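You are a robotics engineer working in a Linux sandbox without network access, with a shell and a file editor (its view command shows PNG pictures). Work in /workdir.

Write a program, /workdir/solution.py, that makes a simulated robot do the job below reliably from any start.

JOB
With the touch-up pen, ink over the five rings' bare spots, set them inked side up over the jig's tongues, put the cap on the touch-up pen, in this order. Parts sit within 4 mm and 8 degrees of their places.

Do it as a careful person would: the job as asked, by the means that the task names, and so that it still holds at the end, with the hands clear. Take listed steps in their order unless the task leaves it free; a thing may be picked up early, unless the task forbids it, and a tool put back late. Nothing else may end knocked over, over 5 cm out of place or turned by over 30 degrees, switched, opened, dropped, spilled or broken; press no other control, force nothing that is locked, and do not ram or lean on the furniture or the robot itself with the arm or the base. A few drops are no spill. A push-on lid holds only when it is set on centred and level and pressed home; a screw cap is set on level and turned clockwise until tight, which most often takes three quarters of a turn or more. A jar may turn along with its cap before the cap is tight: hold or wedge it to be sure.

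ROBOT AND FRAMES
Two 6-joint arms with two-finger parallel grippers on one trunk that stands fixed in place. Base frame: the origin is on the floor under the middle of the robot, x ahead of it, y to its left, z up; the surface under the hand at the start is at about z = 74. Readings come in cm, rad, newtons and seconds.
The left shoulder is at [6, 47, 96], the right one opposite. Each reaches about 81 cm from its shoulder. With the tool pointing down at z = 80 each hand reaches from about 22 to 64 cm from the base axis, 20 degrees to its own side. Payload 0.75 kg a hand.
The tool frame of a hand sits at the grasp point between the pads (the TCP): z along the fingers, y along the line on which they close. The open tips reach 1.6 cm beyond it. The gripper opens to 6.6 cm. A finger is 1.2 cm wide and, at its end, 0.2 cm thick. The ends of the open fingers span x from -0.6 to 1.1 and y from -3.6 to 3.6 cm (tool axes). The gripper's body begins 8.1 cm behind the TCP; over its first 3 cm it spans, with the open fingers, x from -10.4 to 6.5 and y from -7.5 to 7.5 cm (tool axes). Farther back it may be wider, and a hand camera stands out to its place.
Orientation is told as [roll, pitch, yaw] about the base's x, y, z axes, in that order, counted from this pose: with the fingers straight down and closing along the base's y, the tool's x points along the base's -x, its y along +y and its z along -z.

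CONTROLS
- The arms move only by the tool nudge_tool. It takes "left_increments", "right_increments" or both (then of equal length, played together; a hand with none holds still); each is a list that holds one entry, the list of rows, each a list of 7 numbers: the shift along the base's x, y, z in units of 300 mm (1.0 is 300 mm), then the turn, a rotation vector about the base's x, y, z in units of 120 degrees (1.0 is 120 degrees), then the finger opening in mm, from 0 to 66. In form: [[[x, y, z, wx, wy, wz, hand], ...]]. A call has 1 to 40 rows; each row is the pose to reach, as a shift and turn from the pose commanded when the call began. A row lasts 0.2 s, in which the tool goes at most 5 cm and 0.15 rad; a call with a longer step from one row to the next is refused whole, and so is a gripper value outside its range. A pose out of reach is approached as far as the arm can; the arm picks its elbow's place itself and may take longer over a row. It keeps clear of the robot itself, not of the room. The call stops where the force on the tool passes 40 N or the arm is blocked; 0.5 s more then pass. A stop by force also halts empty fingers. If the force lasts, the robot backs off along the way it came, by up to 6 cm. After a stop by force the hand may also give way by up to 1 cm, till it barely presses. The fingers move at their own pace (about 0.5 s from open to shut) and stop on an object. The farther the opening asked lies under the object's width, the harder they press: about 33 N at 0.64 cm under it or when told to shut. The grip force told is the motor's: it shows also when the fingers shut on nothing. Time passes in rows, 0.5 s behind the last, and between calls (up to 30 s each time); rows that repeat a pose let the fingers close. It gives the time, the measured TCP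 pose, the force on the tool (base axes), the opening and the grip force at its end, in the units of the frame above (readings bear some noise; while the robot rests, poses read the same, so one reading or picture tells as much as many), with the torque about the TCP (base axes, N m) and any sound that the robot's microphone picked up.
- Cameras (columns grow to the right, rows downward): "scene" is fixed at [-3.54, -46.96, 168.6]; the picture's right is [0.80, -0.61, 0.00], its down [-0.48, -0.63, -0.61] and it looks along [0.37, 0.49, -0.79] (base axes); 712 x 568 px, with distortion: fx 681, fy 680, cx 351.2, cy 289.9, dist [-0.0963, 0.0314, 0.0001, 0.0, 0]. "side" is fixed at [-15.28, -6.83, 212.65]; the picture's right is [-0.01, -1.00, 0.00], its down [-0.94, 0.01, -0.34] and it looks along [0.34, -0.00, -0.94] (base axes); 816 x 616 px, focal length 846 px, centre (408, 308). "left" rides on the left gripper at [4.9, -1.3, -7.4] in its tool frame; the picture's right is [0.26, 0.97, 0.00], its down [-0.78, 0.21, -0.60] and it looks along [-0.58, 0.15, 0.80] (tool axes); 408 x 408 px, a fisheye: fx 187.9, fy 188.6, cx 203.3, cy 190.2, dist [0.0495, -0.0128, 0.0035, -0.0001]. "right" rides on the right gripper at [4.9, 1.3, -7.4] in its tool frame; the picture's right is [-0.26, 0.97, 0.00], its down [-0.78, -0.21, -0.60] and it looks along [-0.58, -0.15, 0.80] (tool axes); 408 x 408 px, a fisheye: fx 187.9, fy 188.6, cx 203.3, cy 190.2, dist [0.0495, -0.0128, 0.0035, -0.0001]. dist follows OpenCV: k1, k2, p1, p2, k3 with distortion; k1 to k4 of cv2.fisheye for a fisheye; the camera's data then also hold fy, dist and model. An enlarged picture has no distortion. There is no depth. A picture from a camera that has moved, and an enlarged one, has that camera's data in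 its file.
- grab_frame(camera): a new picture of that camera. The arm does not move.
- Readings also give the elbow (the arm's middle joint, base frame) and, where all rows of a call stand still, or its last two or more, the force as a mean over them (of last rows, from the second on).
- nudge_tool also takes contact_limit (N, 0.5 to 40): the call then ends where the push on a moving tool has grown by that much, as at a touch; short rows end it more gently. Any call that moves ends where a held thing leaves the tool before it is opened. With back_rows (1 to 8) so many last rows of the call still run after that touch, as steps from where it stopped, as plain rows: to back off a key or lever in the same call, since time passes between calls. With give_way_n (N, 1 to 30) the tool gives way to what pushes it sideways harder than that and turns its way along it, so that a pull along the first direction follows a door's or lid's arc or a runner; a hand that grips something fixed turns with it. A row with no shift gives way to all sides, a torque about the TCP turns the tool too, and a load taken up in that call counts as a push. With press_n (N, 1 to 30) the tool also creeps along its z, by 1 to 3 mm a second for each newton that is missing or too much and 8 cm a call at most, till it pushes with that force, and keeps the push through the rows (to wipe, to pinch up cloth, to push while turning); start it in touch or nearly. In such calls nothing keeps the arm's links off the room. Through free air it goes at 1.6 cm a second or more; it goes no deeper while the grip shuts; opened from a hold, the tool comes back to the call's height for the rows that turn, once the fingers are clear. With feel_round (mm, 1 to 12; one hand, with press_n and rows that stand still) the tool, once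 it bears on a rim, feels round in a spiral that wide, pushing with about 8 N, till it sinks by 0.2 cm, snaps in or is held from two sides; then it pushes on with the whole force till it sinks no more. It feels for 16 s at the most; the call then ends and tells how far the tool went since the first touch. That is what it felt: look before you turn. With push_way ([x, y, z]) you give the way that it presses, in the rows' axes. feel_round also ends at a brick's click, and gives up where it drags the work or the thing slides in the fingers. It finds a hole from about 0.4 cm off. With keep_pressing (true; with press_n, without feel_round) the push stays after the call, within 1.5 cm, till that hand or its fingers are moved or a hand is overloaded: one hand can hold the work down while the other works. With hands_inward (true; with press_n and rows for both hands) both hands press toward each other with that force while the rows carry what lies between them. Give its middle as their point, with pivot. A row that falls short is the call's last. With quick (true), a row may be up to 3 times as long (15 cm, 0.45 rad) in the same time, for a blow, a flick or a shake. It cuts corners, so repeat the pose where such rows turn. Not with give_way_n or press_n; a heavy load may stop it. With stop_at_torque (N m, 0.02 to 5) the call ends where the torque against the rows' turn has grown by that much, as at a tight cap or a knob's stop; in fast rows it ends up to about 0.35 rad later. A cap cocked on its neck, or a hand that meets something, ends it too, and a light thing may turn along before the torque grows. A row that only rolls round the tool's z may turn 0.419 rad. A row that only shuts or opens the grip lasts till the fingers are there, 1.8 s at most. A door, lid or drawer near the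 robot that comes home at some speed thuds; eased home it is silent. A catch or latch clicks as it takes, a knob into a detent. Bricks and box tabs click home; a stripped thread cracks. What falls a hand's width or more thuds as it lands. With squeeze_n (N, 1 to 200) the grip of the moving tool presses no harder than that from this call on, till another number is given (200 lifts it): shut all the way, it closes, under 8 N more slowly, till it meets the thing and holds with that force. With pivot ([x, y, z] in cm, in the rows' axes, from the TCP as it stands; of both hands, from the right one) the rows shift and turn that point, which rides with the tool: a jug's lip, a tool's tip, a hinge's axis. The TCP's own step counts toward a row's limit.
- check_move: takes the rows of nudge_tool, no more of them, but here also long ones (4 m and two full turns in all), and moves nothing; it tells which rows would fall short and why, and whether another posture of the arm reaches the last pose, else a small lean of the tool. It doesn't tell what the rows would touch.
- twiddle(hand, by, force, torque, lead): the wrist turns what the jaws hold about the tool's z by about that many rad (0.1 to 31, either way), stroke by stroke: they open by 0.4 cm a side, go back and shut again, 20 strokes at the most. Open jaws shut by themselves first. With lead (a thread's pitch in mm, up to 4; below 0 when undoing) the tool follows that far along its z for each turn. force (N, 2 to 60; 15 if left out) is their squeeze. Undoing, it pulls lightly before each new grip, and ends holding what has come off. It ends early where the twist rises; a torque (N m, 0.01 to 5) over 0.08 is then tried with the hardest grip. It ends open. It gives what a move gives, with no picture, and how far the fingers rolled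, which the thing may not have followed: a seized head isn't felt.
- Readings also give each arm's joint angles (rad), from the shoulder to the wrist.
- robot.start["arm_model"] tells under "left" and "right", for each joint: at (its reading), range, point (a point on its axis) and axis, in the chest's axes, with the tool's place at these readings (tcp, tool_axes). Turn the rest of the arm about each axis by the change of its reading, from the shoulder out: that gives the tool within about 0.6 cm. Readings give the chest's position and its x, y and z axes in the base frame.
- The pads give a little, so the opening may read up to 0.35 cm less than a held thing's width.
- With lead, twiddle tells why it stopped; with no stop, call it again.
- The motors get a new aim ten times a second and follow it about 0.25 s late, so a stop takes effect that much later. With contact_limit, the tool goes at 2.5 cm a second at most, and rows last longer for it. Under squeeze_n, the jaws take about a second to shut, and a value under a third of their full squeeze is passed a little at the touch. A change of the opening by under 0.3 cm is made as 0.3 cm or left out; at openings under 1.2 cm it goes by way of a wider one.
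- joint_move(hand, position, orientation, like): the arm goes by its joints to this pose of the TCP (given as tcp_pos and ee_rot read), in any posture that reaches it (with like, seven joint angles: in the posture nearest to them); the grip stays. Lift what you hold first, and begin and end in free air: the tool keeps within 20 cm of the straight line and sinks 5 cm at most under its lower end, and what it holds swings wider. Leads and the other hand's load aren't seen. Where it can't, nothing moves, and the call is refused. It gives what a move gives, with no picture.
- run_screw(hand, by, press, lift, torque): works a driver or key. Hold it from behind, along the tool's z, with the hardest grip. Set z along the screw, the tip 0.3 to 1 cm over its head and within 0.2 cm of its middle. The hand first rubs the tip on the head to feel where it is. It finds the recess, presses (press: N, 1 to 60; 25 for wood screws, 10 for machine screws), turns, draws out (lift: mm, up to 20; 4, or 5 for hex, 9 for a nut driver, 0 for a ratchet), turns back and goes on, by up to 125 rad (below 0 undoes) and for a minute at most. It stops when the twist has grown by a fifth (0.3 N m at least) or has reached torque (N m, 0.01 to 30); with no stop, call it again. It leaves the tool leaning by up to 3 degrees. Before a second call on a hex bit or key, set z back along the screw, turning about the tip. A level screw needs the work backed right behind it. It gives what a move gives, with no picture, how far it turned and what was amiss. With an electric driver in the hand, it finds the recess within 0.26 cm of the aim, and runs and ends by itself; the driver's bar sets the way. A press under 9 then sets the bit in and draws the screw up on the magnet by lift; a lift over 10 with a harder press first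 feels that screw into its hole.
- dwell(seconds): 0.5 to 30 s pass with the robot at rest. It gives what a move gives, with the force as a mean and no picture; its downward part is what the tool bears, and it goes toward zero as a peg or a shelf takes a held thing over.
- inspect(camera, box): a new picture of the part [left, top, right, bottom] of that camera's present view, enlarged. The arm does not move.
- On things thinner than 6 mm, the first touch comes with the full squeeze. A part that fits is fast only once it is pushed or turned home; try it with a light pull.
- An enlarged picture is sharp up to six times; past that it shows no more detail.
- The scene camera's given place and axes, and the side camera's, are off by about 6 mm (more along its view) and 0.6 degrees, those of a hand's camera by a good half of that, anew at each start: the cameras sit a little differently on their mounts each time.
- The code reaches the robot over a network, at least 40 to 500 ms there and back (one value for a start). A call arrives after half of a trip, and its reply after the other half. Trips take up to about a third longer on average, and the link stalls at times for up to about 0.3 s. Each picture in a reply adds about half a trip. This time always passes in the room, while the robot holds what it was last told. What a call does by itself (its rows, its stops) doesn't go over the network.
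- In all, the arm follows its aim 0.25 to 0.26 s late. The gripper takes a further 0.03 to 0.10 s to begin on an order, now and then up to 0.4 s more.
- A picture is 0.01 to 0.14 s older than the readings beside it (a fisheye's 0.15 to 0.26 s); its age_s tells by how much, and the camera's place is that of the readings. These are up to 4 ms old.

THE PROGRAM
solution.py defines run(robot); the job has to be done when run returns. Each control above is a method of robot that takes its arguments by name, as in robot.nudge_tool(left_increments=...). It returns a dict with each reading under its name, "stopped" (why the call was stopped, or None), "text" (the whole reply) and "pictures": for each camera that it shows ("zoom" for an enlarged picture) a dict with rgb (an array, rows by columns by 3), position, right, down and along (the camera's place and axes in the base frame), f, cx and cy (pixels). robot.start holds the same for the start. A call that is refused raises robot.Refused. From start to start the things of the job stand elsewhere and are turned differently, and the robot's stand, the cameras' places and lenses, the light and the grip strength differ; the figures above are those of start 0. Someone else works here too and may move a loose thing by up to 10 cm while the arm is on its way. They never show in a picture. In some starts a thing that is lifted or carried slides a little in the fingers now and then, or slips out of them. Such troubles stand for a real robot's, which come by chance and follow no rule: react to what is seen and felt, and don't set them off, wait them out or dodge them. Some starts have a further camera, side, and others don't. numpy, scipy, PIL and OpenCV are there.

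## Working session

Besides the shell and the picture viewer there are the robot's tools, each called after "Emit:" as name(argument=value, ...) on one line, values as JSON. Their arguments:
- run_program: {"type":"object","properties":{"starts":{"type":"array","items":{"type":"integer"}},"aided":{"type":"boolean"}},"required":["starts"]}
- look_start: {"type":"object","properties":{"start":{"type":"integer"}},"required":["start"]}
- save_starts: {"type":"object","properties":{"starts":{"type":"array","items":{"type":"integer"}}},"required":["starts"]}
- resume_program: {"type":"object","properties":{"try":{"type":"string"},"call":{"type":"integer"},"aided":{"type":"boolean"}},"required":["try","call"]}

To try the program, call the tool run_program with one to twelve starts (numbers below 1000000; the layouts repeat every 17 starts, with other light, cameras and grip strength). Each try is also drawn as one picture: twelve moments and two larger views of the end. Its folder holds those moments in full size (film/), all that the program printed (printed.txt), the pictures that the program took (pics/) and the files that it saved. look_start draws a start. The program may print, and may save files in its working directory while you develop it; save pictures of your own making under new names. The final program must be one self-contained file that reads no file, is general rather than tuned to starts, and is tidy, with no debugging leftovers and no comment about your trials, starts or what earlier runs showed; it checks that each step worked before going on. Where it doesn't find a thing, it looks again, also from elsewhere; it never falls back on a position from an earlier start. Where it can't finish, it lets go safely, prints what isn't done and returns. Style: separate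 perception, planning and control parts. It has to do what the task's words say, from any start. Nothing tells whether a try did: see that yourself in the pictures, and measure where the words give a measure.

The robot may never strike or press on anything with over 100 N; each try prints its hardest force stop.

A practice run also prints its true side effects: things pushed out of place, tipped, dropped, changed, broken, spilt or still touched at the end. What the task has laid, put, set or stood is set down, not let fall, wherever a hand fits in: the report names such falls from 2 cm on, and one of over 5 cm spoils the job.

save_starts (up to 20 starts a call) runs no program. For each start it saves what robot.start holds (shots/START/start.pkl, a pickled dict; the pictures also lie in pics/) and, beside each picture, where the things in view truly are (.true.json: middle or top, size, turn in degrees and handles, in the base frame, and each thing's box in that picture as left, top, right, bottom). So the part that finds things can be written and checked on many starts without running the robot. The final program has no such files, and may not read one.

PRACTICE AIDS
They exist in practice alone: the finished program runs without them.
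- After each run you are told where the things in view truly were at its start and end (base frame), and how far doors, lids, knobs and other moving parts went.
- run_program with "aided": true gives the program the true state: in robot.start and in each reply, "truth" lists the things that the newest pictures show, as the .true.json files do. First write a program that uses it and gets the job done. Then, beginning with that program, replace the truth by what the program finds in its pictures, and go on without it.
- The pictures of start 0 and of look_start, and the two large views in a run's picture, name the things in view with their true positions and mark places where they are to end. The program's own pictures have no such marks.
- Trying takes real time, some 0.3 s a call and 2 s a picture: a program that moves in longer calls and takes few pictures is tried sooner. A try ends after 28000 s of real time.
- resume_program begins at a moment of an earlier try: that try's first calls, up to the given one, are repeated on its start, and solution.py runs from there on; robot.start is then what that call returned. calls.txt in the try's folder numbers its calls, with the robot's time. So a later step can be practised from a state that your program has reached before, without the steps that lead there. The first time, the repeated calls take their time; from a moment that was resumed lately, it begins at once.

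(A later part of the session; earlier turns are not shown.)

View /workdir/start0/pics/000_scene.png

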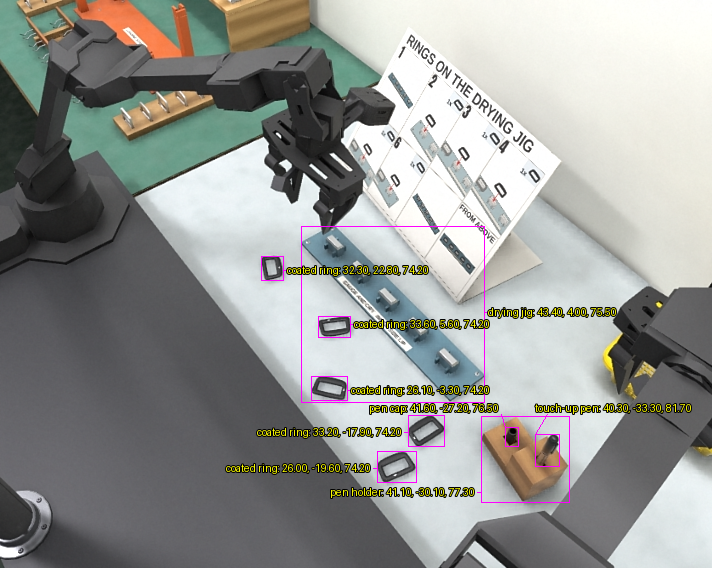

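```bash
cd /workdir; cat src/a_geometry.py; sed -n 1,250p src/b_perception.py
```

```text
"""Ink five rings, set them over the drying jig's tongues, cap the pen.

Lengths are in cm and angles in rad; poses are 4 x 4 matrices. The parts below are
geometry, perception, planning, control and the job itself.
"""
import contextlib
import copy
import itertools
from dataclasses import dataclass, field

import cv2
import numpy as np
from scipy.ndimage import gaussian_filter1d, map_coordinates
from scipy.optimize import least_squares, linear_sum_assignment
from scipy.spatial.transform import Rotation

# ======================================================================================
# Geometry
# ======================================================================================

TABLE = 74.0
UP = np.array([0.0, 0.0, 1.0])
JOINTS = [0, 1, 3, 4, 5, 6]
LEVERS = np.array([60, 60, 45, 28, 28, 26])
HANDS = ("left", "right")
WORK_AREA = np.array([(17.0, -56.0), (76.0, 62.0)])


def unit(v):
    return v / (np.linalg.norm(v, axis=-1, keepdims=True) + 1e-12)


def wrap(angle):
    return (angle + np.pi) % (2 * np.pi) - np.pi


def rot_y(a):
    c, s = np.cos(a), np.sin(a)
    return np.array([[c, 0, s], [0, 1, 0], [-s, 0, c]])


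def rot_z(a):
    c, s = np.cos(a), np.sin(a)
    return np.array([[c, -s, 0], [s, c, 0], [0, 0, 1]])


def turn(vector):
    return cv2.Rodrigues(np.array(vector, float))[0]


def turn_vector(matrix):
    return Rotation.from_matrix(matrix).as_rotvec()


def pose(position=(0, 0, 0), axes=np.eye(3)):
    out = np.eye(4)
    out[:3, :3], out[:3, 3] = axes, position
    return out


def flat_pose(x, y, yaw, z=TABLE):
    return pose((x, y, z), rot_z(yaw))


def levelled(p):
    return flat_pose(*p[:2, 3], yaw_of(p), p[2, 3])


def inverse(p):
    return pose(-p[:3, :3].T @ p[:3, 3], p[:3, :3].T)


def apply(p, points):
    return np.asarray(points, float) @ p[:3, :3].T + p[:3, 3]


def shifted(p, shift):
    return pose(p[:3, 3] + shift, p[:3, :3])


def raised(p, height):
    return shifted(p, height * UP)


def nudged(p, step):
    """The pose shifted by step[:3] and turned about its own origin by step[3:]."""
    return pose(p[:3, 3] + step[:3], turn(step[3:]) @ p[:3, :3])


def difference(a, b):
    """The step for which nudged(b, step) is a."""
    return np.r_[a[:3, 3] - b[:3, 3], turn_vector(a[:3, :3] @ b[:3, :3].T)]


def yaw_of(p):
    return np.arctan2(p[1, 0], p[0, 0])


def distance(a, b):
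    """Level distance between two poses."""
    return np.linalg.norm(a[:2, 3] - b[:2, 3])


def box_corners(low, high):
    return np.array(list(itertools.product(*zip(low, high))), float)


def in_work_area(point):
    return bool(np.all((point[:2] > WORK_AREA[0]) & (point[:2] < WORK_AREA[1])))


def tool_axes(yaw, tilt):
    """Fingers down, leaning by tilt toward the heading yaw, away from the camera."""
    return rot_z(yaw) @ rot_y(np.pi - tilt)


class Chain:
    """Kinematics of one arm, as its motors read it."""

    def __init__(self, model, chest):
        points = np.array(model["point"], float)[JOINTS] + chest
        mirror = np.sign(model["axis"][0][2])
        self.signs = np.array([mirror, 1, 1, mirror, 1, mirror])
        at = self.angles(model["at"])
        upper = points[2] - points[1]
        self.limits = np.sort(np.array(model["range"])[JOINTS] * self.signs[:, None])
        self.shoulder = points[1]
        self.upper = np.linalg.norm(upper)
        self.fore = np.linalg.norm(points[4] - points[2])
        self.hand = np.linalg.norm(np.array(model["tcp"]) + chest - points[4])
        self.bend = np.arctan2((rot_z(-at[0]) @ upper)[0], upper[2]) - at[1]

    def angles(self, readings):
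        return np.array(readings, float)[JOINTS] * self.signs

    def links(self, q):
        """Elbow, wrist and tool pose."""
        waist = rot_z(q[0])
        fore = waist @ rot_y(q[1] + q[2])
        axes = fore @ rot_z(q[3]) @ rot_y(q[4]) @ rot_z(q[5])
        elbow = self.shoulder + self.upper * (waist @ rot_y(q[1] + self.bend))[:, 2]
        wrist = elbow + self.fore * fore[:, 2]
        return elbow, wrist, pose(wrist + self.hand * axes[:, 2], axes)

    def forward(self, q):
        return self.links(q)[2]

    def solve(self, tool):
        """Joint angles with the elbow up and the wrist bent down, or None."""
        reach = tool[:3, 3] - self.hand * tool[:3, 2] - self.shoulder
        span = np.linalg.norm(reach)
        cosine = (span**2 - self.upper**2 - self.fore**2) / (2 * self.upper * self.fore)
        if abs(cosine) >= 1:
            return None
        fold = np.arccos(cosine)
        waist = np.arctan2(reach[1], reach[0])
        lead = np.arctan2(self.fore * np.sin(fold), self.upper + self.fore * cosine)
        upper = np.arccos(reach[2] / span) - lead
        m = (rot_z(waist) @ rot_y(upper + fold)).T @ tool[:3, :3]
        return np.array([waist, upper - self.bend, fold + self.bend,
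                         np.arctan2(m[1, 2], m[0, 2]), np.arccos(np.clip(m[2, 2], -1, 1)),
                         np.arctan2(m[2, 1], -m[2, 0])])


class Calibration:
    """Where the tool and its camera truly are at given joint readings.

    The unknowns are the joints' zero errors, the shoulder's place, the camera's mount and the
    place of the jig. They are fitted to sightings of the jig, which is screwed down.
    """

    SPREAD = np.r_[0.025, 0.01, 0.01, [0.06] * 3, [1.2] * 3, [0.4] * 3, [0.006] * 3, 20, 20, 1]
    NOISE = np.diag(np.r_[0.05, 0.05, 0.06, 0.003, 0.003, 0.002] ** 2)

    def __init__(self, chain, mount):
        self.chain, self.given_mount = chain, mount
        self.reset(None)

    def reset(self, jig):
        """Start afresh; a given jig stays where it is and so ties this arm to the other."""
        self.sightings, self.tips = [], None
        self.first_jig = jig
        self.spread = self.SPREAD * np.r_[[1] * 15, [1 if jig is None else 1e-4] * 3]
        self.adopt(np.zeros(18))

    def adopt(self, values):
        self.values = values
        self.mount = nudged(self.given_mount, values[9:15])

    @property
    def jig(self):
        return nudged(self.first_jig, np.r_[self.values[15:17], 0, 0, 0, self.values[17]])

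    def tool(self, q):
        return shifted(self.chain.forward(q + self.values[:6]), self.values[6:9])

    def camera(self, q):
        return self.tool(q) @ self.mount

    def solve(self, tool):
        q = self.chain.solve(shifted(tool, -self.values[6:9]))
        return None if q is None else q - self.values[:6]

    def learn_jig(self, q, seen, covariance):
        """Add a sighting of the jig, made with the present values."""
        if self.first_jig is None:
            self.first_jig = flat_pose(*seen[:2, 3], yaw_of(seen))
        weight = np.linalg.inv(np.linalg.cholesky(covariance + self.NOISE))
        self.sightings.append((q, inverse(self.camera(q)) @ seen, weight))
        self.refit()

    def learn_tips(self, point, seen):
        """Add where a point of the tool frame was seen, in that frame, with the present values."""
        self.tips = point, apply(inverse(self.mount), seen)
        self.refit()

    def refit(self):
        def residuals(values):
            self.adopt(values)
            parts = [w @ difference(self.camera(q) @ local, self.jig) for q, local, w in self.sightings]
            if self.tips:
                parts.append((apply(self.mount, self.tips[1]) - self.tips[0]) / 0.01)
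            return np.concatenate(parts + [values / self.spread])

        self.adopt(least_squares(residuals, self.values, x_scale=self.spread, loss="soft_l1",
                                 f_scale=2.0, max_nfev=20, ftol=1e-4).x)
from a_geometry import *  # DEV


# ======================================================================================
# Perception
# ======================================================================================

def given_camera(picture):
    """The camera's pose as the robot reads it."""
    axes = np.array([picture[name] for name in ("right", "down", "along")], float).T
    return pose(picture["position"], Rotation.from_matrix(axes).as_matrix())


def finger_corners(opening, side, margin=0.0):
    """Corners of a hull round one finger, in the tool frame."""
    slices = ((1.6 + margin, -0.3, 0.8, 0.2), (-3.3, -1.1, 3.0, 2.4), (-6.5, -1.3, 3.2, 2.6))
    return np.array([(x, side * (opening / 2 + y), z) for z, low, high, thick in slices
                     for x in (low - margin, high + margin) for y in (-margin, thick + margin)])


class View:
    """A hand camera's picture, whole or enlarged, and the pose it was taken from."""

    def __init__(self, picture, q, tool, mount, opening):
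        self.rgb = picture["rgb"].astype(np.float32)
        self.grey = self.rgb.mean(2)
        self.focal = np.array([picture["f"], picture.get("fy", picture["f"])])
        self.centre = np.array([picture["cx"], picture["cy"]])
        self.fisheye = np.array(picture["dist"]) if picture.get("model") == "fisheye" else None
        self.q, self.tool, self.mount, self.opening = q, tool, mount, opening
        self.camera = tool @ mount
        self.clear = self.inside_lens()
        for side in (-1, 1):
            tip, middle, root = apply(tool, finger_corners(opening, side, 0.12)).reshape(3, 4, 3)
            slices = np.r_[np.linspace(tip, middle, 5), [root]]
            for pair in zip(slices, slices[1:]):
                self.clear[self.cover(np.concatenate(pair))] = 0

    @property
    def eye(self):
        return self.camera[:3, 3]

    def seen_from(self, tool, mount=None):
        """The same picture with another idea of where it was taken."""
        view = copy.copy(self)
        view.tool, view.mount = tool, self.mount if mount is None else mount
        view.camera = tool @ view.mount
        return view

    def without(self, *hulls):
        """The same picture with the hulls of some sets of points left out."""
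        view = copy.copy(self)
        for corners in hulls:
            view.clear = view.clear * ~self.cover(corners)
        return view

    def project(self, points):
        local = (np.asarray(points, float) - self.eye) @ self.camera[:3, :3]
        if self.fisheye is None:
            return local[..., :2] / np.maximum(local[..., 2:], 0.1) * self.focal + self.centre
        off = np.linalg.norm(local[..., :2], axis=-1)
        angle = np.minimum(np.arctan2(off, local[..., 2]), 1.7)
        radius = angle * np.polyval(np.r_[self.fisheye[::-1], 1], angle**2)
        return local[..., :2] * (radius / (off + 1e-9))[..., None] * self.focal + self.centre

    def rays(self, pixels):
        xy = (np.asarray(pixels, float) - self.centre) / self.focal
        depth = np.ones(xy.shape[:-1] + (1,))
        if self.fisheye is not None:
            angle = radius = np.linalg.norm(xy, axis=-1, keepdims=True) + 1e-9
            for _ in range(6):
                angle = radius / np.polyval(np.r_[self.fisheye[::-1], 1], angle**2)
            xy, depth = xy * np.sin(angle) / radius, np.cos(angle)
        return unit(np.concatenate([xy, depth], -1)) @ self.camera[:3, :3].T

    def on_level(self, pixels, height):
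        rays = self.rays(pixels)
        return self.eye + rays * (height - self.eye[2]) / np.minimum(rays[..., 2:], -1e-3)

    def cover(self, corners):
        """Which pixels the hull of some points covers."""
        mix = np.linspace(0, 1, 5)[:, None, None, None]
        pixels = self.project(mix * corners[:, None] + (1 - mix) * corners).reshape(-1, 2)
        hull = cv2.convexHull(np.clip(pixels, -4000, 4000).astype(np.int32))
        return cv2.fillConvexPoly(np.zeros(self.grey.shape, np.uint8), hull, 1) > 0

    def inside_lens(self):
        """1 where the picture shows neither the lens's rim nor the gripper's body."""
        mask = np.pad(np.ones(np.array(self.grey.shape) - 6, np.uint8), 3)
        if self.fisheye is not None:
            v, u = np.indices(mask.shape)
            across, down = (u - self.centre[0]) / self.focal[0], (v - self.centre[1]) / self.focal[1]
            mask[(np.hypot(across, down) > 1.08) | (down > 0.7)] = 0
        return mask

    def sample(self, image, pixels, order=1):
        return map_coordinates(image, [pixels[..., 1] - 0.5, pixels[..., 0] - 0.5],
                               order=order, mode="nearest")

    def shows(self, points):
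        return self.sample(self.clear, self.project(points), 0) > 0

    def warp(self, image, points):
        """The image at a grid of points in the room."""
        pixels = np.clip(self.project(points) - 0.5, -9999, 9999).astype(np.float32)
        return cv2.remap(image, pixels[..., 0], pixels[..., 1], cv2.INTER_LINEAR)


@dataclass
class Edges:
    """Points on a thing's visible edges, the edges' directions and their brighter sides."""
    points: np.ndarray
    along: np.ndarray
    bright: np.ndarray

    @staticmethod
    def line(a, b, count, bright, trim=0.15):
        a, b = np.array(a, float), np.array(b, float)
        along = unit(b - a)
        points = np.linspace(a + trim * along, b - trim * along, count)
        return Edges(points, np.tile(along, (count, 1)), np.tile(np.array(bright, float), (count, 1)))

    @staticmethod
    def join(parts):
        return Edges(*(np.concatenate([getattr(p, name) for p in parts])
                       for name in ("points", "along", "bright")))

    def where(self, keep):
        return Edges(self.points[keep], self.along[keep], self.bright[keep])


@dataclass
class Fit:
    """A fitted pose, the share and number of its edges found in place, and how well they fit."""
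    pose: np.ndarray
    score: float = 0.0
    count: int = 0
    misfit: float = np.inf
    covariance: np.ndarray = None


def behind_box(points, eye, low, high):
    """Which points a box hides from the eye."""
    sight = eye - points + 1e-9
    a, b = (np.array(low) - points) / sight, (np.array(high) - points) / sight
    enter, leave = np.minimum(a, b).max(1), np.maximum(a, b).min(1)
    return (enter < leave) & (leave > 0.004) & (enter < 1)


def find_edges(view, image, edges, place, width):
    """Search across each edge in view for the step in brightness that belongs to it."""
    edges = edges.where(view.shows(apply(place, edges.points)))
    pixels = view.project(apply(place, edges.points))
    along = unit(view.project(apply(place, edges.points + 0.02 * edges.along)) - pixels)
    normal = np.stack([-along[:, 1], along[:, 0]], 1)
    toward = view.project(apply(place, edges.points + 0.02 * edges.bright)) - pixels
    sign = np.sign((toward * normal).sum(1))[:, None]
    steps = np.arange(-width - 2, width + 2.01, 0.5)
    line = pixels[:, None] + steps[:, None] * normal[:, None]
    profile = sum(view.sample(image, line + k * along[:, None]) for k in (-1.5, 0, 1.5)) / 3
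    slope = 2 * gaussian_filter1d(profile, 1.6, axis=1, order=1, mode="nearest")
    slope = np.where(sign == 0, np.abs(slope), slope * sign) * view.sample(view.clear, line, 0)
    best = 3 + (slope * np.exp(-0.35 * (steps / width) ** 2))[:, 3:-3].argmax(1)
    index = np.arange(len(best))
    for _ in range(2):
        around = np.stack([slope[index, best + k] for k in (-1, 0, 1)], 1)
        best = np.clip(best + around.argmax(1) - 1, 1, len(steps) - 2)
    a, b, c = (slope[index, best + k] for k in (-1, 0, 1))
    offset = steps[best] + 0.5 * np.clip(0.5 * (a - c) / np.minimum(a - 2 * b + c, -1e-6), -1, 1)
    return edges.points, pixels + offset[:, None] * normal, normal, b


def search_widths(view, place, slack, grain=0.0):
    """Narrowing search widths in pixels for a thing that may be slack from its place, down to grain."""
    scale = view.focal[0] / np.linalg.norm(view.eye - place[:3, 3])
    finest = max(2, grain * scale)
    return [width for width in (32, 20, 12, 7, 4) if 1.3 * finest < width < 1.3 * slack * scale] + [1.25 * finest, finest]


def align(views, outline, place, spread, widths, channel=lambda view: view.grey, weakest=2.5):
    """Move a thing's pose till its outline lies on the edges in the views.

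    outline(eye, width) gives the edges as seen from a point of the thing's frame; spread
    says how far the pose may be off, per axis of nudged(); widths are search widths in pixels.
    """
    guess, spread = place, np.maximum(spread, 1e-6)
    for width in widths:
        found, expected = [], 0
        for view in views:
            edges = outline(apply(inverse(place), view.eye), width)
            points, pixels, normal, strength = find_edges(view, channel(view), edges, place, width)
            keep = strength > weakest
            found.append((view, points[keep], pixels[keep], normal[keep]))
            expected += len(points)
        if sum(len(f[1]) for f in found) < 12:
            return Fit(guess)

        def misses(p):
            return np.concatenate([((view.project(apply(p, points)) - pixels) * normal).sum(1)
                                   for view, points, pixels, normal in found])

        scale = max(0.5, 0.2 * width)
        for _ in range(6):
            miss = misses(place)
            slopes = np.stack([misses(nudged(place, 1e-4 * e)) - miss for e in np.eye(6)], 1) / 1e-4
            weighted = slopes.T / (scale**2 + miss**2) / 4
            information = weighted @ slopes + np.diag(spread**-2.0)
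            pull = weighted @ miss + difference(place, guess) / spread**2
            place = nudged(place, -np.linalg.solve(information, pull))
    miss = np.minimum(np.abs(misses(place)), width)
    good = int((miss < 0.5 * width).sum())
    misfit = (miss.sum() + width * (expected - len(miss))) / expected
    return Fit(place, good / expected, good, misfit, np.linalg.inv(information))


def search(view, image, shape, height, yaws, step, share=0.97):
    """Level poses at which a flat dark shape matches the picture, with their match, best first.

    shape(x, y) tells which points are dark and which are to be compared at all.
    """
    reach = 1.4 * (view.eye[2] - height)
    low = np.maximum(view.eye[:2] - reach, WORK_AREA[0])
    high = np.minimum(view.eye[:2] + reach, WORK_AREA[1])
    if (high - low).min() < 8:
        return []
    x, y = np.meshgrid(np.arange(low[0], high[0], step), np.arange(low[1], high[1], step))
    grid = np.stack([x, y, np.full_like(x, height)], -1)
    valid = view.warp(view.clear.astype(np.float32), grid) > 0.99
    if valid.sum() < 200:
        return []
    blur = 0.4 * step * view.focal[0] / (view.eye[2] - height)
    flat = view.warp(cv2.GaussianBlur(image, (0, 0), blur), grid)
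    dark = (1 - flat / np.percentile(flat[valid], 75)) * valid
    u, v = np.meshgrid(*[np.arange(-96, 97) * step] * 2)
    matches = []
    for yaw in yaws:
        inside, compared = shape(np.cos(yaw) * u + np.sin(yaw) * v, np.cos(yaw) * v - np.sin(yaw) * u)
        box = np.ix_(compared.any(1), compared.any(0))

        def total(picture, mask):
            return cv2.filter2D(picture.astype(np.float32), -1, mask[box].astype(np.float32),
                                borderType=cv2.BORDER_CONSTANT)

        count, ones = np.maximum(total(valid, compared), 1), total(valid, inside)
        mean = total(dark, compared) / count
        variance = np.maximum(total(dark**2, compared) - count * mean**2, 0) + count * 0.06**2
        scale = np.sqrt(np.maximum(ones - ones**2 / count, 1) * variance)
        matches.append((total(dark, inside) - ones * mean) / scale * (count > share * compared.sum()))
    best, which = np.max(matches, 0), np.argmax(matches, 0)
    peaks = (best >= cv2.dilate(best, np.ones((21, 21)))) & (best > 0.45)
```

```bash
cd /workdir; sed -n 251,730p src/b_perception.py
```

```text
    found = [(m, flat_pose(*p[:2], yaws[k])) for m, p, k in zip(best[peaks], grid[peaks], which[peaks])]
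    return sorted(found, key=lambda entry: -entry[0])


class Jig:
    """The drying jig. Its frame lies on the table: y along the plate, the label toward -x."""

    HALF = np.array([3.787, 20.525])
    HEIGHT, BEVEL = 0.695, 0.26
    LABEL = (-3.571, -2.249, 9.508)
    TONGUES = np.array([(0.145, 7.6 * k, 0.0) for k in (2, 1, 0, -1, -2)])
    TOP = np.array([0.511, 1.556, 3.016])
    SHOULDER = np.array([0.754, 1.801, 2.646])
    POSTS = np.array([1.4, 1.8, 1.78])
    REST = POSTS[2]
    # Corners of what stands over a seated ring, from its underside.
    TONGUE = np.r_[box_corners(SHOULDER * (-1, -1, 0) + 2.2 * UP, SHOULDER), box_corners(TOP * (-1, -1, 1), TOP)] - REST * UP

    @classmethod
    def outline(cls, eye, width):
        parts = []
        near, far, half = cls.LABEL
        for side in (-1, 1):
            for axis, count in ((0, 50), (1, 12)):
                angle = np.arctan2(cls.HALF[axis] - eye[axis] * side, eye[2])
                middle = cls.BEVEL if angle < 0 else cls.HEIGHT - cls.BEVEL
                ends = np.full((2, 3), middle + cls.BEVEL * np.sin(angle))
                ends[:, axis] = side * (cls.HALF[axis] - cls.BEVEL * (1 - np.cos(angle)))
                ends[:, 1 - axis] = -cls.HALF[1 - axis], cls.HALF[1 - axis]
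                parts.append(Edges.line(*ends, count, side * np.eye(3)[axis], 0.4))
            y, x = side * half, far if side > 0 else near
            parts.append(Edges.line((near, y, cls.HEIGHT), (far, y, cls.HEIGHT), 5, (0, -side, 0)))
            parts.append(Edges.line((x, -half, cls.HEIGHT), (x, half, cls.HEIGHT), 24, (-side, 0, 0)))
            for foot in cls.TONGUES if width < 5 else ():
                a, b = foot + cls.TOP * (side, side, 1), foot + cls.TOP * (side, -side, 1)
                parts.append(Edges.line(a, b, 7, (-side, 0, 0)))
                parts.append(Edges.line(a, foot + cls.TOP * (-side, side, 1), 4, (0, -side, 0)))
        edges = Edges.join(parts)
        hidden = np.zeros(len(edges.points), bool)
        for foot in cls.TONGUES:
            for size in (cls.TOP - 0.03, cls.SHOULDER - 0.08):
                hidden |= behind_box(edges.points, eye, foot - size * (1, 1, 0), foot + size)
        return edges.where(~hidden)

    @classmethod
    def shape(cls, x, y):
        near, far, half = cls.LABEL
        label = (x > near) & (x < far) & (np.abs(y) < half)
        plate, surround = ((np.abs(x) < cls.HALF[0] + rim) & (np.abs(y) < cls.HALF[1] + rim) for rim in (0, 2))
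        return plate & ~label, surround

    @classmethod
    def fit(cls, view, place, spread, widths):
        return align([view], cls.outline, place, spread, widths, lambda v: v.rgb[..., 0])

    @classmethod
    def detect(cls, view, guesses=()):
        """The best fit from the guesses and the likely places, for a camera that may be degrees off."""
        yaws = np.radians(np.arange(-30, 31, 3))
        found = search(view, view.rgb[..., 0], cls.shape, TABLE + cls.HEIGHT, yaws, 0.4, 0.8)
        fits = [cls.fit(view, place @ pose((0, slide, 0)), np.r_[[3] * 3, [0.1] * 3], (16, 10, 6, 4, 2.5, 2))
                for place in [*guesses, *(place for _, place in found[:2])] for slide in (0, -3.5, 3.5)]
        return max([Fit(None)] + [fit for fit in fits if fit.count > 100], key=lambda fit: fit.score)


class Fingers:
    """The open fingertips, in the tool frame."""

    BACK, FRONT, REACH = -0.23, 0.75, 1.6
    TIPS = np.array([(BACK + FRONT) / 2, 0, REACH])
    PADS = TIPS - 0.7 * UP

    @classmethod
    def locate(cls, view):
        """The tool's pose as the picture shows it."""
        def outline(eye, width):
            parts = []
            for side in (-1, 1):
                y = side * view.opening / 2
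                back, front = np.array([cls.BACK, y, cls.REACH]), np.array([cls.FRONT, y, cls.REACH])
                outer = front + (0, side * 0.2, 0)
                parts += [Edges.line(back, front, 10, UP, 0.12),
                          Edges.line(back, back + (-0.19, 0, -1.0), 8, (-1, 0, 0)),
                          Edges.line(outer, outer + (0.18, side * 0.47, -1.0), 8, (1, 0, 0))]
            return Edges.join(parts)

        view = copy.copy(view)
        view.clear = view.inside_lens()
        return align([view], outline, view.tool, np.r_[[0.5] * 3, [0.004] * 3], (30, 16, 8, 4, 2, 2))


def rounded_rim(points, outward, rounding, eye, height):
    """Silhouette of an upright wall whose upper and lower edges are rounded so far across and up."""
    sight = eye - points - (0, 0, height / 2)
    across, up = rounding
    angle = np.arctan2(-up * (sight * outward).sum(1), across * sight[:, 2])[:, None]
    middle = np.where(angle < 0, up, height - up)
    return points - outward * across * (1 - np.cos(angle)) + UP * (middle + up * np.sin(angle))


class Ring:
    """A ring. Its frame lies under the middle of its hole, x toward the bowed bar."""

    THICK, OUTER_ROUND, INNER_ROUND = 0.505, (0.25, 0.22), (0.5, 0.16)
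    HOLE = np.array([0.822, 1.89])
    HALF_OUTLINE = np.array([
        (-1.602, 0), (-1.594, 0.801), (-1.577, 1.602), (-1.549, 2.208), (-1.428, 2.498),
        (-1.206, 2.657), (-0.9, 2.697), (-0.2, 2.635), (0.502, 2.573), (1.063, 2.502),
        (1.441, 2.328), (1.717, 1.98), (1.844, 1.408), (1.905, 0.701), (1.931, 0)])
    OUTLINE = np.r_[HALF_OUTLINE, HALF_OUTLINE[-2::-1] * (1, -1)]
    SPOTS = np.array([(1.35, -0.5), (-0.1, 2.25), (-1.2, -0.9), (0.1, -2.25), (-1.2, 0.7)])
    CORNERS = box_corners((-1.6, -2.7, 0), (1.9, 2.7, THICK))

    @classmethod
    def outline(cls, eye, width):
        hole = cls.HOLE * np.array([(-1, -1), (1, -1), (1, 1), (-1, 1), (-1, -1)])
        parts = []
        for corners, rounding, trim in ((cls.OUTLINE, cls.OUTER_ROUND, 0.1), (hole, cls.INNER_ROUND, 0.3)):
            corners = np.c_[corners, np.zeros(len(corners))]
            edges = Edges.join([Edges.line(a, b, int(np.linalg.norm(b - a) / 0.25) + 1,
                                           np.cross(UP, unit(b - a)), trim)
                                for a, b in zip(corners, corners[1:])])
            edges.points = rounded_rim(edges.points, edges.bright, rounding, eye, cls.THICK)
            parts.append(edges)
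        return Edges.join(parts)

    @classmethod
    def shape(cls, x, y):
        outer, surround = ((np.abs(x) / (1.8 + rim))**4 + (np.abs(y) / (2.75 + rim))**4 < 1 for rim in (0, 0.8))
        return outer & ((np.abs(x) > 0.75) | (np.abs(y) > 1.8)), surround

    @classmethod
    def fit(cls, view, place, slack=0.5, tilt=0.01):
        """Fit a ring about slack from the given pose, and tilted from it by about tilt."""
        spread = np.r_[slack, slack, 0.2, tilt, tilt, slack / 4]
        return align([view], cls.outline, place, spread, search_widths(view, place, slack, 0.1), lambda v: v.rgb[..., 2])

    @classmethod
    def track(cls, view, place, slack, tilt=0.01):
        """The best of the fits with narrow and wide searches."""
        return max((cls.fit(view, place, s, tilt) for s in (slack / 2, slack, 2 * slack)), key=lambda fit: fit.score)

    @classmethod
    def track_held(cls, view, grip):
        """The best fit of a ring that may have slid and swung in the fingers; a change has to fit clearly better."""
        kept = best = cls.fit(view, view.tool @ grip, 0.1, 0.02)
        for degrees in (0, -8, 8, -16, 16, -24, 24, -34, 34, -45, 45):
            if best.score > 0.93:
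                break
            swung = view.tool @ nudged(grip, np.r_[0, 0, 0, 0, np.radians(degrees), 0])
            fit = cls.fit(view, cls.fit(view, swung, 0.6, 0.05).pose, 0.2, 0.05)
            best = fit if fit.score > max(best.score, kept.score + 0.08) else best
        return best

    @classmethod
    def round_tongue(cls, view, seat):
        """The best fit of a ring round a tongue: on its seat, or hanging aslant or level above it."""
        def outline(eye, width):
            edges = cls.outline(eye, width)
            return edges.where((np.abs(edges.points[:, :2]) > cls.HOLE + 0.35).any(1))

        view = view.without(apply(seat, Jig.TONGUE))
        fits = []
        for rise, *slant in ((0, 0, 0), (0.8, 0, 0), (0.45, 0.24, 0), (0.45, -0.24, 0), (0.4, 0, 0.3), (0.4, 0, -0.3)):
            guess = seat @ nudged(np.eye(4), np.r_[0, 0, rise, slant, 0])
            fits.append(align([view], outline, guess, (0.15, 0.15, 0.25, 0.08, 0.08, 0.04),
                              search_widths(view, guess, 0.3, 0.1), lambda v: v.rgb[..., 2]))
        return min(fits, key=lambda fit: fit.misfit)

    @classmethod
    def detect(cls, view, height=TABLE):
        """Fits of all rings in the picture, each turned the way that suits its bowed bar."""
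        fits = []
        yaws = np.radians(np.arange(0, 180, 12))
        for _, place in search(view, view.grey, cls.shape, height + cls.THICK / 2, yaws, 0.2)[:8]:
            ways = [raised(place, height - TABLE) @ pose(axes=rot_z(a)) @ pose((-0.15, 0, 0)) for a in (0, np.pi)]
            fits.append(min((cls.fit(view, way, 0.35) for way in ways), key=lambda fit: fit.misfit))
        return [fit for fit in fits if fit.score > 0.7]

    @classmethod
    def highest(cls, place):
        """The height of a ring's highest corner."""
        return apply(place, cls.CORNERS)[:, 2].max()

    @staticmethod
    def shade(view):
        """The picture with all that is clearly brighter than a ring made alike."""
        blue = view.rgb[..., 2]
        return np.minimum(blue, 0.55 * np.percentile(blue[view.clear > 0], 85))

    @classmethod
    def dark_patches(cls, view):
        """Places of the dark patches that could be a ring, however it lies."""
        found = search(view, cls.shade(view), cls.shape, TABLE + 1.2, np.radians(np.arange(0, 180, 15)), 0.2, 0.7)
        return [place for _, place in found[:8]]

    @classmethod
    def detect_perched(cls, view, patch):
        """The best fit of a ring that lies aslant on something, where a dark patch shows."""
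        shade = cv2.GaussianBlur(cls.shade(view), (0, 0), 0.12 * view.focal[0] / (view.eye[2] - TABLE))
        loop = cls.OUTLINE[1:] - (0.15, 0)
        bars, around = (np.c_[loop * scale, np.zeros(len(loop))] for scale in ((0.72, 0.83), (1.3, 1.2)))
        around = np.r_[around, np.linspace((0, -1.2, 0), (0, 1.2, 0), 9)]
        shifts = np.array(list(itertools.product(np.arange(-1.2, 1.3, 0.3), np.arange(-1.2, 1.3, 0.3), [0])))
        pixel, found = view.project(patch[:3, 3] + 1.2 * UP), []
        for yaw, *slant in itertools.product(np.radians(np.arange(0, 180, 15)), *[np.arange(-0.9, 1, 0.3)] * 2):
            axes = Rotation.from_rotvec(np.r_[slant, 0]).as_matrix() @ rot_z(yaw)
            guess = pose(view.on_level(pixel, TABLE + 0.7 - (bars @ axes[2]).min()), axes)
            dark, bright = (view.sample(shade, view.project(apply(guess, points) + shifts[:, None])).mean(1)
                            for points in (bars, around))
            found.append(((bright - dark).max(), shifted(guess, shifts[(bright - dark).argmax()])))
        guesses = [guess @ pose(axes=rot_z(turn)) @ pose((-0.15, 0, -cls.THICK / 2))
                   for _, guess in sorted(found, key=lambda entry: -entry[0])[:10] for turn in (0, np.pi)]
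        return min((cls.fit_perched(view, cls.fit_perched(view, guess).pose) for guess in guesses), key=lambda fit: fit.misfit)

    @classmethod
    def fit_perched(cls, view, place):
        return align([view], cls.outline, place, (0.5, 0.5, 0.8, 0.2, 0.2, 0.2), search_widths(view, place, 0.4, 0.1),
                     lambda v: v.rgb[..., 2])

    @classmethod
    def bare_metal(cls, view, place, brightness=0.4):
        """Points of the ring's top that show as a bright island, in its frame, and the area each stands for.

        The table beside the ring and the sheen along its bars are long, and so are left out.
        """
        step = 0.025
        x, y = np.meshgrid(np.arange(-2.6, 2.9, step), np.arange(-3.6, 3.6, step))
        local = np.stack([x, y, np.full_like(x, cls.THICK)], -1)
        body = cv2.fillPoly(np.zeros(x.shape, np.uint8), [np.int32((cls.OUTLINE - local[0, 0, :2]) / step + 0.5)], 1)
        around = cv2.distanceTransform(1 - body, cv2.DIST_L2, 3) * step > 0.6
        body[(np.abs(x) < cls.HOLE[0]) & (np.abs(y) < cls.HOLE[1])] = 0
        top = cv2.distanceTransform(body, cv2.DIST_L2, 5) * step > 0.14
        grid = apply(place, local)
        grey, seen = view.warp(view.grey, grid), view.warp(view.clear, grid) > 0
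        if not (top & seen).any() or not (around & seen).any():
            return local[:0, 0], step**2
        lines = (np.ones((1, 33)), np.ones((33, 1)), np.eye(23), np.eye(23)[::-1])
        island = grey - np.max([cv2.morphologyEx(grey, cv2.MORPH_OPEN, line.astype(np.uint8)) for line in lines], 0)
        contrast = np.median(grey[around & seen]) - np.median(grey[top & seen])
        return local[top & seen & (island > brightness * contrast)], step**2

    @classmethod
    def spot(cls, view, place):
        """The middle of the bare spot in the ring's frame, or None."""
        points, area = cls.bare_metal(view, place)
        if not len(points):
            return None
        near = np.linalg.norm(points[::5, None] - points, axis=2) < 0.35
        patch = points[near[near.sum(1).argmax()]]
        return patch.mean(0) if len(patch) * area > 0.03 else None

    @classmethod
    def still_bare(cls, view, place, spot):
        """What is left of a known spot, which lies along its bar: its points and its area."""
        points, area = cls.bare_metal(view, place, 0.3)
        half = (0.34, 0.2) if abs(spot[1]) > cls.HOLE[1] else (0.2, 0.34)
        points = points[np.linalg.norm((points - spot)[:, :2] / half, axis=1) < 1]
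        return points, len(points) * area


def woodiness(view):
    """How much redder than blue each pixel is, whatever its brightness."""
    red, blue = view.rgb[..., 0], view.rgb[..., 2]
    return 200 * (red - blue) / (red + blue + 30)


class Holder:
    """The wooden pen holder. Its frame lies under its middle, x toward the high end."""

    HALF = np.array([5.5, 2.985])
    STEP, HIGH, LOW = 0.51, 6.63, 2.2
    HOLE, SOCKET = np.array([3.0, 0, 0.6]), np.array([-3.0, 0, 0.5])
    CAP_LENGTH = 4.1
    CORNERS = box_corners((*-HALF, 0), (*HALF, HIGH))
    BLOCKS = np.array([[(-HALF[0], -HALF[1], 0), (*HALF, LOW)], [(STEP, -HALF[1], 0), (*HALF, HIGH)]])

    @classmethod
    def outline(cls, eye, width):
        length, half = cls.HALF
        side_view = np.array([(-length, 0, 0), (length, 0, 0), (length, 0, cls.HIGH),
                              (cls.STEP, 0, cls.HIGH), (cls.STEP, 0, cls.LOW), (-length, 0, cls.LOW)])
        across = np.array([0, 1.0, 0])
        normals = np.cross(across, unit(np.roll(side_view, -1, 0) - side_view))
        parts = []
        for k, (a, b) in enumerate(zip(side_view, np.roll(side_view, -1, 0))):
            lines = [(a - half * across, a + half * across, normals[k - 1])]
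            lines += [(a + s * half * across, b + s * half * across, s * across) for s in (-1, 1)]
            for start, end, other in lines:
                if (normals[k] @ (eye - start)) * (other @ (eye - start)) < 0:
                    parts.append(Edges.line(start, end, 16, -normals[k] - other, 0.3))
        edges = Edges.join(parts)
        on_wood = [behind_box(edges.points, toward, low + 0.03, high - 0.03)
                   for low, high in cls.BLOCKS for toward in (eye, 2 * edges.points - eye)]
        return edges.where(~np.any(on_wood, axis=0))

    @classmethod
    def fit(cls, view, place, slack=0.5):
        spread = np.r_[slack, slack, 0.2, 0.005, 0.005, slack / 6]
        return align([view], cls.outline, place, spread, search_widths(view, place, slack), woodiness, 1.5)

    @classmethod
    def detect(cls, view):
        """The best fit among the wood-coloured patches in the picture."""
        tone = cv2.GaussianBlur(woodiness(view), (0, 0), 1.2)
        wood = (tone > np.median(tone[view.clear > 0]) + 25) & (view.clear > 0)
        count, labels, stats, middles = cv2.connectedComponentsWithStats(wood.astype(np.uint8))
        fits = [Fit(None)]
        for k in range(1, count):
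            middle = view.on_level(middles[k], TABLE + 2.8)
            ray, across, down = view.rays(middles[k] + np.array([(0, 0), (1, 0), (0, 1)]))
            area = stats[k, cv2.CC_STAT_AREA] * abs(np.cross(across, down) @ ray) * np.sum((middle - view.eye)**2)
            if not (25 < area < 170 and in_work_area(middle)):
                continue
            patch, guesses = labels == k, []
            for yaw in np.radians(np.arange(0, 360, 15)):
                place = flat_pose(*middle[:2], yaw) @ pose((-1, 0, 0))
                cover = np.any([view.cover(apply(place, box_corners(*b))) for b in cls.BLOCKS], 0) & (view.clear > 0)
                guesses.append(((cover & patch).sum() / (cover | patch).sum(), place))
            guesses.sort(key=lambda guess: -guess[0])
            for overlap, place in guesses[:3]:
                for way in (place, place @ pose((2, 0, 0), rot_z(np.pi))) if overlap > 0.5 else ():
                    fits.append(cls.fit(view, way, 1.3))
        return min(fits, key=lambda fit: fit.misfit if fit.count > 70 else np.inf)

    @classmethod
    def holds(cls, view, place, foot):
        """Whether the pen's black rear shows where it does when the nib's end is at this foot."""
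        line = apply(place, foot + np.linspace(11, 13.5, 12)[:, None] * UP)
        top = apply(place, [(x, y, cls.HIGH) for x in (1.2, 3, 4.8) for y in (-2.2, 2.2)])
        red = view.rgb[..., 0]
        return np.median(view.sample(red, view.project(line))) < 0.55 * np.median(view.sample(red, view.project(top)))


class Pen:
    """The touch-up pen. Its frame lies at the nib's end, z toward the rear."""

    LENGTH, RADIUS = 14.1, 0.6
    END, BALL = np.zeros(3), 0.138
    NIB, WIDEST = BALL * UP, 3.2 * UP
    # How much nearer to the camera the front is than its outline tells.
    NEARER = 0.0
    # Height and radius along the front's side; height, radius and brighter side of each change of colour.
    FRONT = np.array([(0.2, 0.166), (0.747, 0.241), (1.0, 0.315), (1.5, 0.421), (2.0, 0.465), (2.6, 0.453)])
    SEAMS = ((0.747, 0.241, 1), (3.316, RADIUS, -1), (3.534, RADIUS, 1))
    BLACK = (-np.inf, 0.747)
    # From, to and half width of the black stretches by which a lying pen is told.
    MARKS = ((0.05, 0.7, 0.06), (3.3, 3.55, 0.3), (9.65, 14.0, 0.35))
    CORNERS = np.array([(r * np.cos(a), r * np.sin(a), z) for a in np.arange(8) * np.pi / 4
                        for r, z in ((0.2, -0.02), (0.26, 0.6), (0.52, 1.6), (0.7, 3.2), (0.75, 9.0))])
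    HULL = box_corners((-1, -1, -0.9), (1, 1, 9))

    @classmethod
    def outline(cls, eye, width):
        facing, off = unit(eye * (1, 1, 0)), np.linalg.norm(eye[:2])
        across = np.cross(UP, facing)

        def outward(angles):
            return np.cos(angles)[:, None] * facing + np.sin(angles)[:, None] * across

        middle = cls.END + cls.BALL * UP
        sight = unit(eye - middle)
        angles = np.linspace(-1.3, 1.3, 14)[:, None]
        out = np.cos(angles) * np.cross(sight, across) * np.sign(np.cross(across, sight)[2]) + np.sin(angles) * across
        parts = [Edges(middle + cls.BALL * out, np.cross(sight, out), out * (middle[2] > cls.BLACK[0]))]
        for z, radius, bright in cls.SEAMS:
            out = outward(np.linspace(-1.1, 1.1, int(27 * radius) + 1))
            parts.append(Edges(radius * out + z * UP, np.cross(UP, out), np.tile(bright * UP, (len(out), 1))))
        for profile in (cls.FRONT, [(3.75, cls.RADIUS), (5.75, cls.RADIUS)]):
            for (z0, r0), (z1, r1) in zip(profile, profile[1:]):
                cosine = (r0 + (r1 - r0) / (z1 - z0) * (eye[2] - z0)) / off
                for out in outward(np.arccos(cosine) * np.array([-1, 1])) if abs(cosine) < 0.9 else ():
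                    parts.append(Edges.line(r0 * out + z0 * UP, r1 * out + z1 * UP, int((z1 - z0) / 0.2) + 2,
                                            out * (z1 <= cls.BLACK[1]), 0.08))
        return Edges.join(parts)

    @classmethod
    def in_fingers(cls, lean, slide, aside=0.0):
        """The pen's pose in the tool frame when it leans so far from the fingers' direction."""
        axes = rot_y(lean + np.pi)
        return pose(axes @ (aside, 0, -slide), axes)

    @staticmethod
    def swung(grip, angle):
        return pose(Fingers.PADS, rot_y(angle)) @ pose(-Fingers.PADS) @ grip

    @staticmethod
    def lean(grip):
        return np.arctan2(-grip[0, 2], -grip[2, 2])

    @classmethod
    def fit(cls, view, grip, slack, depth=None):
        """Fit the held pen in the tool frame, about slack from the given pose, or depth along the fingers."""
        view = view.seen_from(np.eye(4))
        spread = np.r_[slack, slack / 2, depth or slack, 0.015, slack / 8, 1e-4]
        return align([view], cls.outline, grip, spread, search_widths(view, grip, slack), weakest=1.5)

    @classmethod
    def track(cls, view, grip):
        """The best fit of a pen that may have slid and swung a little in the fingers.

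        A picture tells the pen's distance poorly, so a pen that seems not to have moved keeps it.
        """
        best = cls.fit(view, grip, 0.1, 0.01)
        for swing, slide in itertools.product((0, -0.025, 0.025, -0.05, 0.05), (0, -0.28, 0.28, -0.56)):
            if best.score > 0.8:
                break
            fit = cls.fit(view, cls.swung(grip, swing) @ pose((0, 0, slide)), 0.1, 0.05)
            best = fit if fit.score > best.score + 0.02 else best
        return best

    @staticmethod
    def wears_cap(view, grip):
        """Whether the front shows black, as the cap is, and not white like the barrel."""
        view = view.seen_from(np.eye(4))
        front, barrel = (np.median(view.sample(view.grey, view.project(apply(grip, points)))) for points in (
            [(-0.4, y, z) for y in (-0.15, 0.15) for z in (1.4, 1.8, 2.2)],
            [(-0.55, y, z) for y in (-0.25, 0, 0.25) for z in (4.2, 4.6, 5.0)]))
        return front < 0.6 * barrel

    @classmethod
    def detect_held(cls, view, grip):
        """Search the plane between the fingers, far round a grip, for the edges of the pen's black parts."""
        local = view.seen_from(np.eye(4))
        grey = np.log(cv2.GaussianBlur(view.grey, (0, 0), view.focal[0] / 600) + 10)
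        shifts = np.array([(x, 0, z) for x in np.arange(-0.6, 0.7, 0.2) for z in np.arange(-4, 3.4, 0.12)])
        found = []
        for angle in np.radians(np.arange(-30, 31, 0.75)):
            swung = cls.swung(grip, angle)
            edges = cls.outline(apply(inverse(swung), local.eye), 2)
            edges = edges.where(edges.bright.any(1))
            bright, dark = (local.project(apply(swung, edges.points + side * edges.bright + shifts[:, None]))
                            for side in (0.1, -0.1))
            contrast = np.clip(local.sample(grey, bright) - local.sample(grey, dark), -0.3, 0.4)
            match = (contrast * local.sample(local.clear, dark, 0)).mean(1)
            found.append((match.max(), swung @ pose(shifts[match.argmax()])))
        fits = [cls.fit(view, guess, 0.2) for _, guess in sorted(found, key=lambda entry: -entry[0])[:10]]
        return cls.fit(view, max(fits, key=lambda fit: fit.score).pose, 0.1)

    @classmethod
    def lying(cls, x, y, yaw, slope=0.0):
        """The pose of a pen on the table, with its nib at x, y and its rear toward yaw."""
        return pose((x, y, TABLE + cls.RADIUS), rot_z(yaw) @ rot_y(np.pi / 2 - slope))

    @classmethod
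    def detect_lying(cls, view):
        """Search the table for the black rear, then round it for the black band and nib; best fit first."""
        def shape(x, y):
            return (np.abs(x) < 2.2) & (np.abs(y) < 0.7), (np.abs(x) < 3.2) & (np.abs(y) < 1.8)

        grey = np.log(view.grey + 10)
        middle = np.mean(cls.MARKS[-1][:2])
        shifts = np.array([(0, y, z) for y in np.arange(-0.4, 0.41, 0.1) for z in np.arange(-0.8, 0.81, 0.08)])
        marks = [(np.array([(0, y, z) for y in (-half, half) for z in np.linspace(low + 0.06, high - 0.06, 4)]),
                  np.array([(0, y, z) for y in (-half, half) for z in (low - 0.2, high + 0.2)]))
                 for low, high, half in cls.MARKS]
        fits = []
        for _, place in search(view, view.grey, shape, TABLE + cls.RADIUS, np.radians(np.arange(0, 180, 15)), 0.2)[:12]:
            best = Fit(None)
            for degrees in np.r_[-16:16:0.5, 164:196:0.5]:
                guess = cls.lying(*place[:2, 3], yaw_of(place) + np.radians(degrees)) @ pose(-middle * UP)
                if view.shows(apply(guess, [(0, 0, -0.5), (0, 0, 3.4), (0, 0, cls.LENGTH)])).all():
                    contrasts = [np.subtract(*(view.sample(grey, view.project(apply(guess, points + shifts[:, None]))).mean(1)
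                                               for points in mark[::-1])) for mark in marks]
                    match = np.prod(np.maximum(contrasts, 0), axis=0) ** (1 / len(marks))
                    if match.max() > best.score:
                        best = Fit(guess @ pose(shifts[match.argmax()]), match.max())
            fits.append(best)
        return sorted((fit for fit in fits if fit.score > 0.25), key=lambda fit: -fit.score)


class CappedPen(Pen):
    """The pen with its black cap pressed home."""

    END, BALL = -1.0 * UP, 0.58
    WIDEST, NEARER = np.zeros(3), -0.3
    FRONT = np.array([(0.2, 0.65), (3.0, 0.65)])
    SEAMS = ((3.26, Pen.RADIUS, 1), (3.534, Pen.RADIUS, 1))
    BLACK = (0, 3.26)
    CORNERS = Pen.HULL
```

```bash
cd /workdir; grep -nE '^.{121,}$' src/*.py | grep -v '# DEV' | cut -c1-200; grep -n 'reply' src/e_job.py | grep -v DEV; cat /tmp/smoke.py; cat tools/sub.py
```

```text
src/b_perception.py:177:    return [width for width in (32, 20, 12, 7, 4) if 1.3 * finest < width < 1.3 * slack * scale] + [1.25 * finest, finest]
src/b_perception.py:267:    TONGUE = np.r_[box_corners(SHOULDER * (-1, -1, 0) + 2.2 * UP, SHOULDER), box_corners(TOP * (-1, -1, 1), TOP)] - REST * UP
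src/b_perception.py:386:        return align([view], cls.outline, place, spread, search_widths(view, place, slack, 0.1), lambda v: v.rgb[..., 2])
src/b_perception.py:464:        return min((cls.fit_perched(view, cls.fit_perched(view, guess).pose) for guess in guesses), key=lambda fit: fit.misfit)
src/b_perception.py:713:                    contrasts = [np.subtract(*(view.sample(grey, view.project(apply(guess, points + shifts[:, None]))).mean(1)
src/c_planning.py:181:        if np.any((q < low + 0.04) | (q > high - (0.04, 0.015, 0.04, 0.04, 0.04, 0.04))) or q[2] < 0.42 or q[4] < 0.25 or abs(q[3]) > 1.9:
src/c_planning.py:285:        options = [(0.3 * abs(step) + 0.3 * rise, [pose(eye + step * inward + rise * UP - axes @ self.model.mount[:3, 3], axes)])
src/c_planning.py:313:        return max(self.nib_on(ring, Pen.in_fingers(INK_LEAN + side * 0.06, PEN_SLIDE - side * 0.4))[0] for side in (-1, 1))
src/c_planning.py:328:        return self.choose([(0, [tool, raised(tool, 3.0)])], 30.0, pen_points(grip) if held else None, ("table", "pen"))[0]
src/c_planning.py:343:                         + self.ring_at(place, grip, opening, touching, leans)[0] for cost, grip, opening in self.GRIPS])
src/c_planning.py:394:              for x in room.jig[0, 3] + np.arange(-20, 4, 4) for y in range(-42, 10, 4) for yaw in np.radians(np.arange(0, 360, 30))]
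src/c_planning.py:409:        others.append((abs(degrees - 95) / 30 + abs(slide - 7.5) / 3, pose(axes=rot_z(flip)) @ lying_grip(np.radians(degrees), slide)))
src/d_control.py:187:        slopes = np.stack([difference(self.model.tool(self.q + 1e-4 * e) @ pose(point), here) for e in np.eye(6)], 1) / 1e-4
src/e_job.py:96:        self.use(arm).travel(arm.planner.viewpoint(apply(place, corners).mean(0), away, 10 * arm.width, arm.load, slant)[1])
src/e_job.py:119:        patches = [patch for patch in Ring.dark_patches(view) if distance(patch, near) < 2.5] or [flat_pose(*near[:2, 3], 0)]
src/e_job.py:122:        return [fit.pose for fit in fits if fit.score > 0.7 and fit.count > 50 and 0.8 < Ring.highest(fit.pose) - TABLE < 7]
src/e_job.py:147:                if len(rings) < len(Jig.TONGUES) and all(distance(place, p) > 2.5 for p in tried + [r.pose for r in rings]):
src/e_job.py:223:            patches = [patch for patch in Ring.dark_patches(view.without(*hulls)) if room.open_table(patch) or room.on_jig(patch)]
src/e_job.py:291:        fit = max((Holder.fit(view, levelled(room.holder), slack) for slack in (0.3, 0.7, 1.4)), key=lambda fit: fit.score)
src/e_job.py:415:            feet = [foot for foot in (Holder.HOLE - self.kind.END, self.CAP_HOME) if Holder.holds(view, room.holder, foot)]
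src/e_job.py:757:        rings = sorted((ring for ring in room.rings if ring.troubles < self.MOST_WITH_A_RING), key=lambda ring: ring.troubles)
src/e_job.py:824:        checks = {f"{count - sum(ring.inked for ring in rings)} rings not inked": sum(ring.inked for ring in rings) == count,
src/e_job.py:825:                  f"{count - sum(ring.seated for ring in rings)} rings not on the jig": sum(ring.seated for ring in rings) == count,
src/e_job.py:826:                  "the pen not capped": pen.capped, "the pen not in its holder": self.room.pen_foot is not None and pen.lost_at is None}
import sys; sys.path.insert(0,'/workdir/tools')
from dev import *
import os; os.chdir('/tmp')
class R:
    class Refused(Exception): pass
    start=pickle.load(open('/workdir/shots/0/start.pkl','rb'))
    def nudge_tool(s,**k): return dict(s.start,stopped=None,text='')
    def joint_move(s,**k): return dict(s.start,stopped=None,text='')
a=Arm(R(),'right',Room()); a.park(); a.line(raised(a.tool,1)); a.grip(3); a.adrift=True; a.anchor(); a.settle(raised(a.tool,1)); print('ok')
def sub(p,*pairs):
    s=open(p).read()
    for a,b in pairs:
        assert s.count(a)==1,(p,a,s.count(a)); s=s.replace(a,b)
    open(p,'w').write(s)
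```

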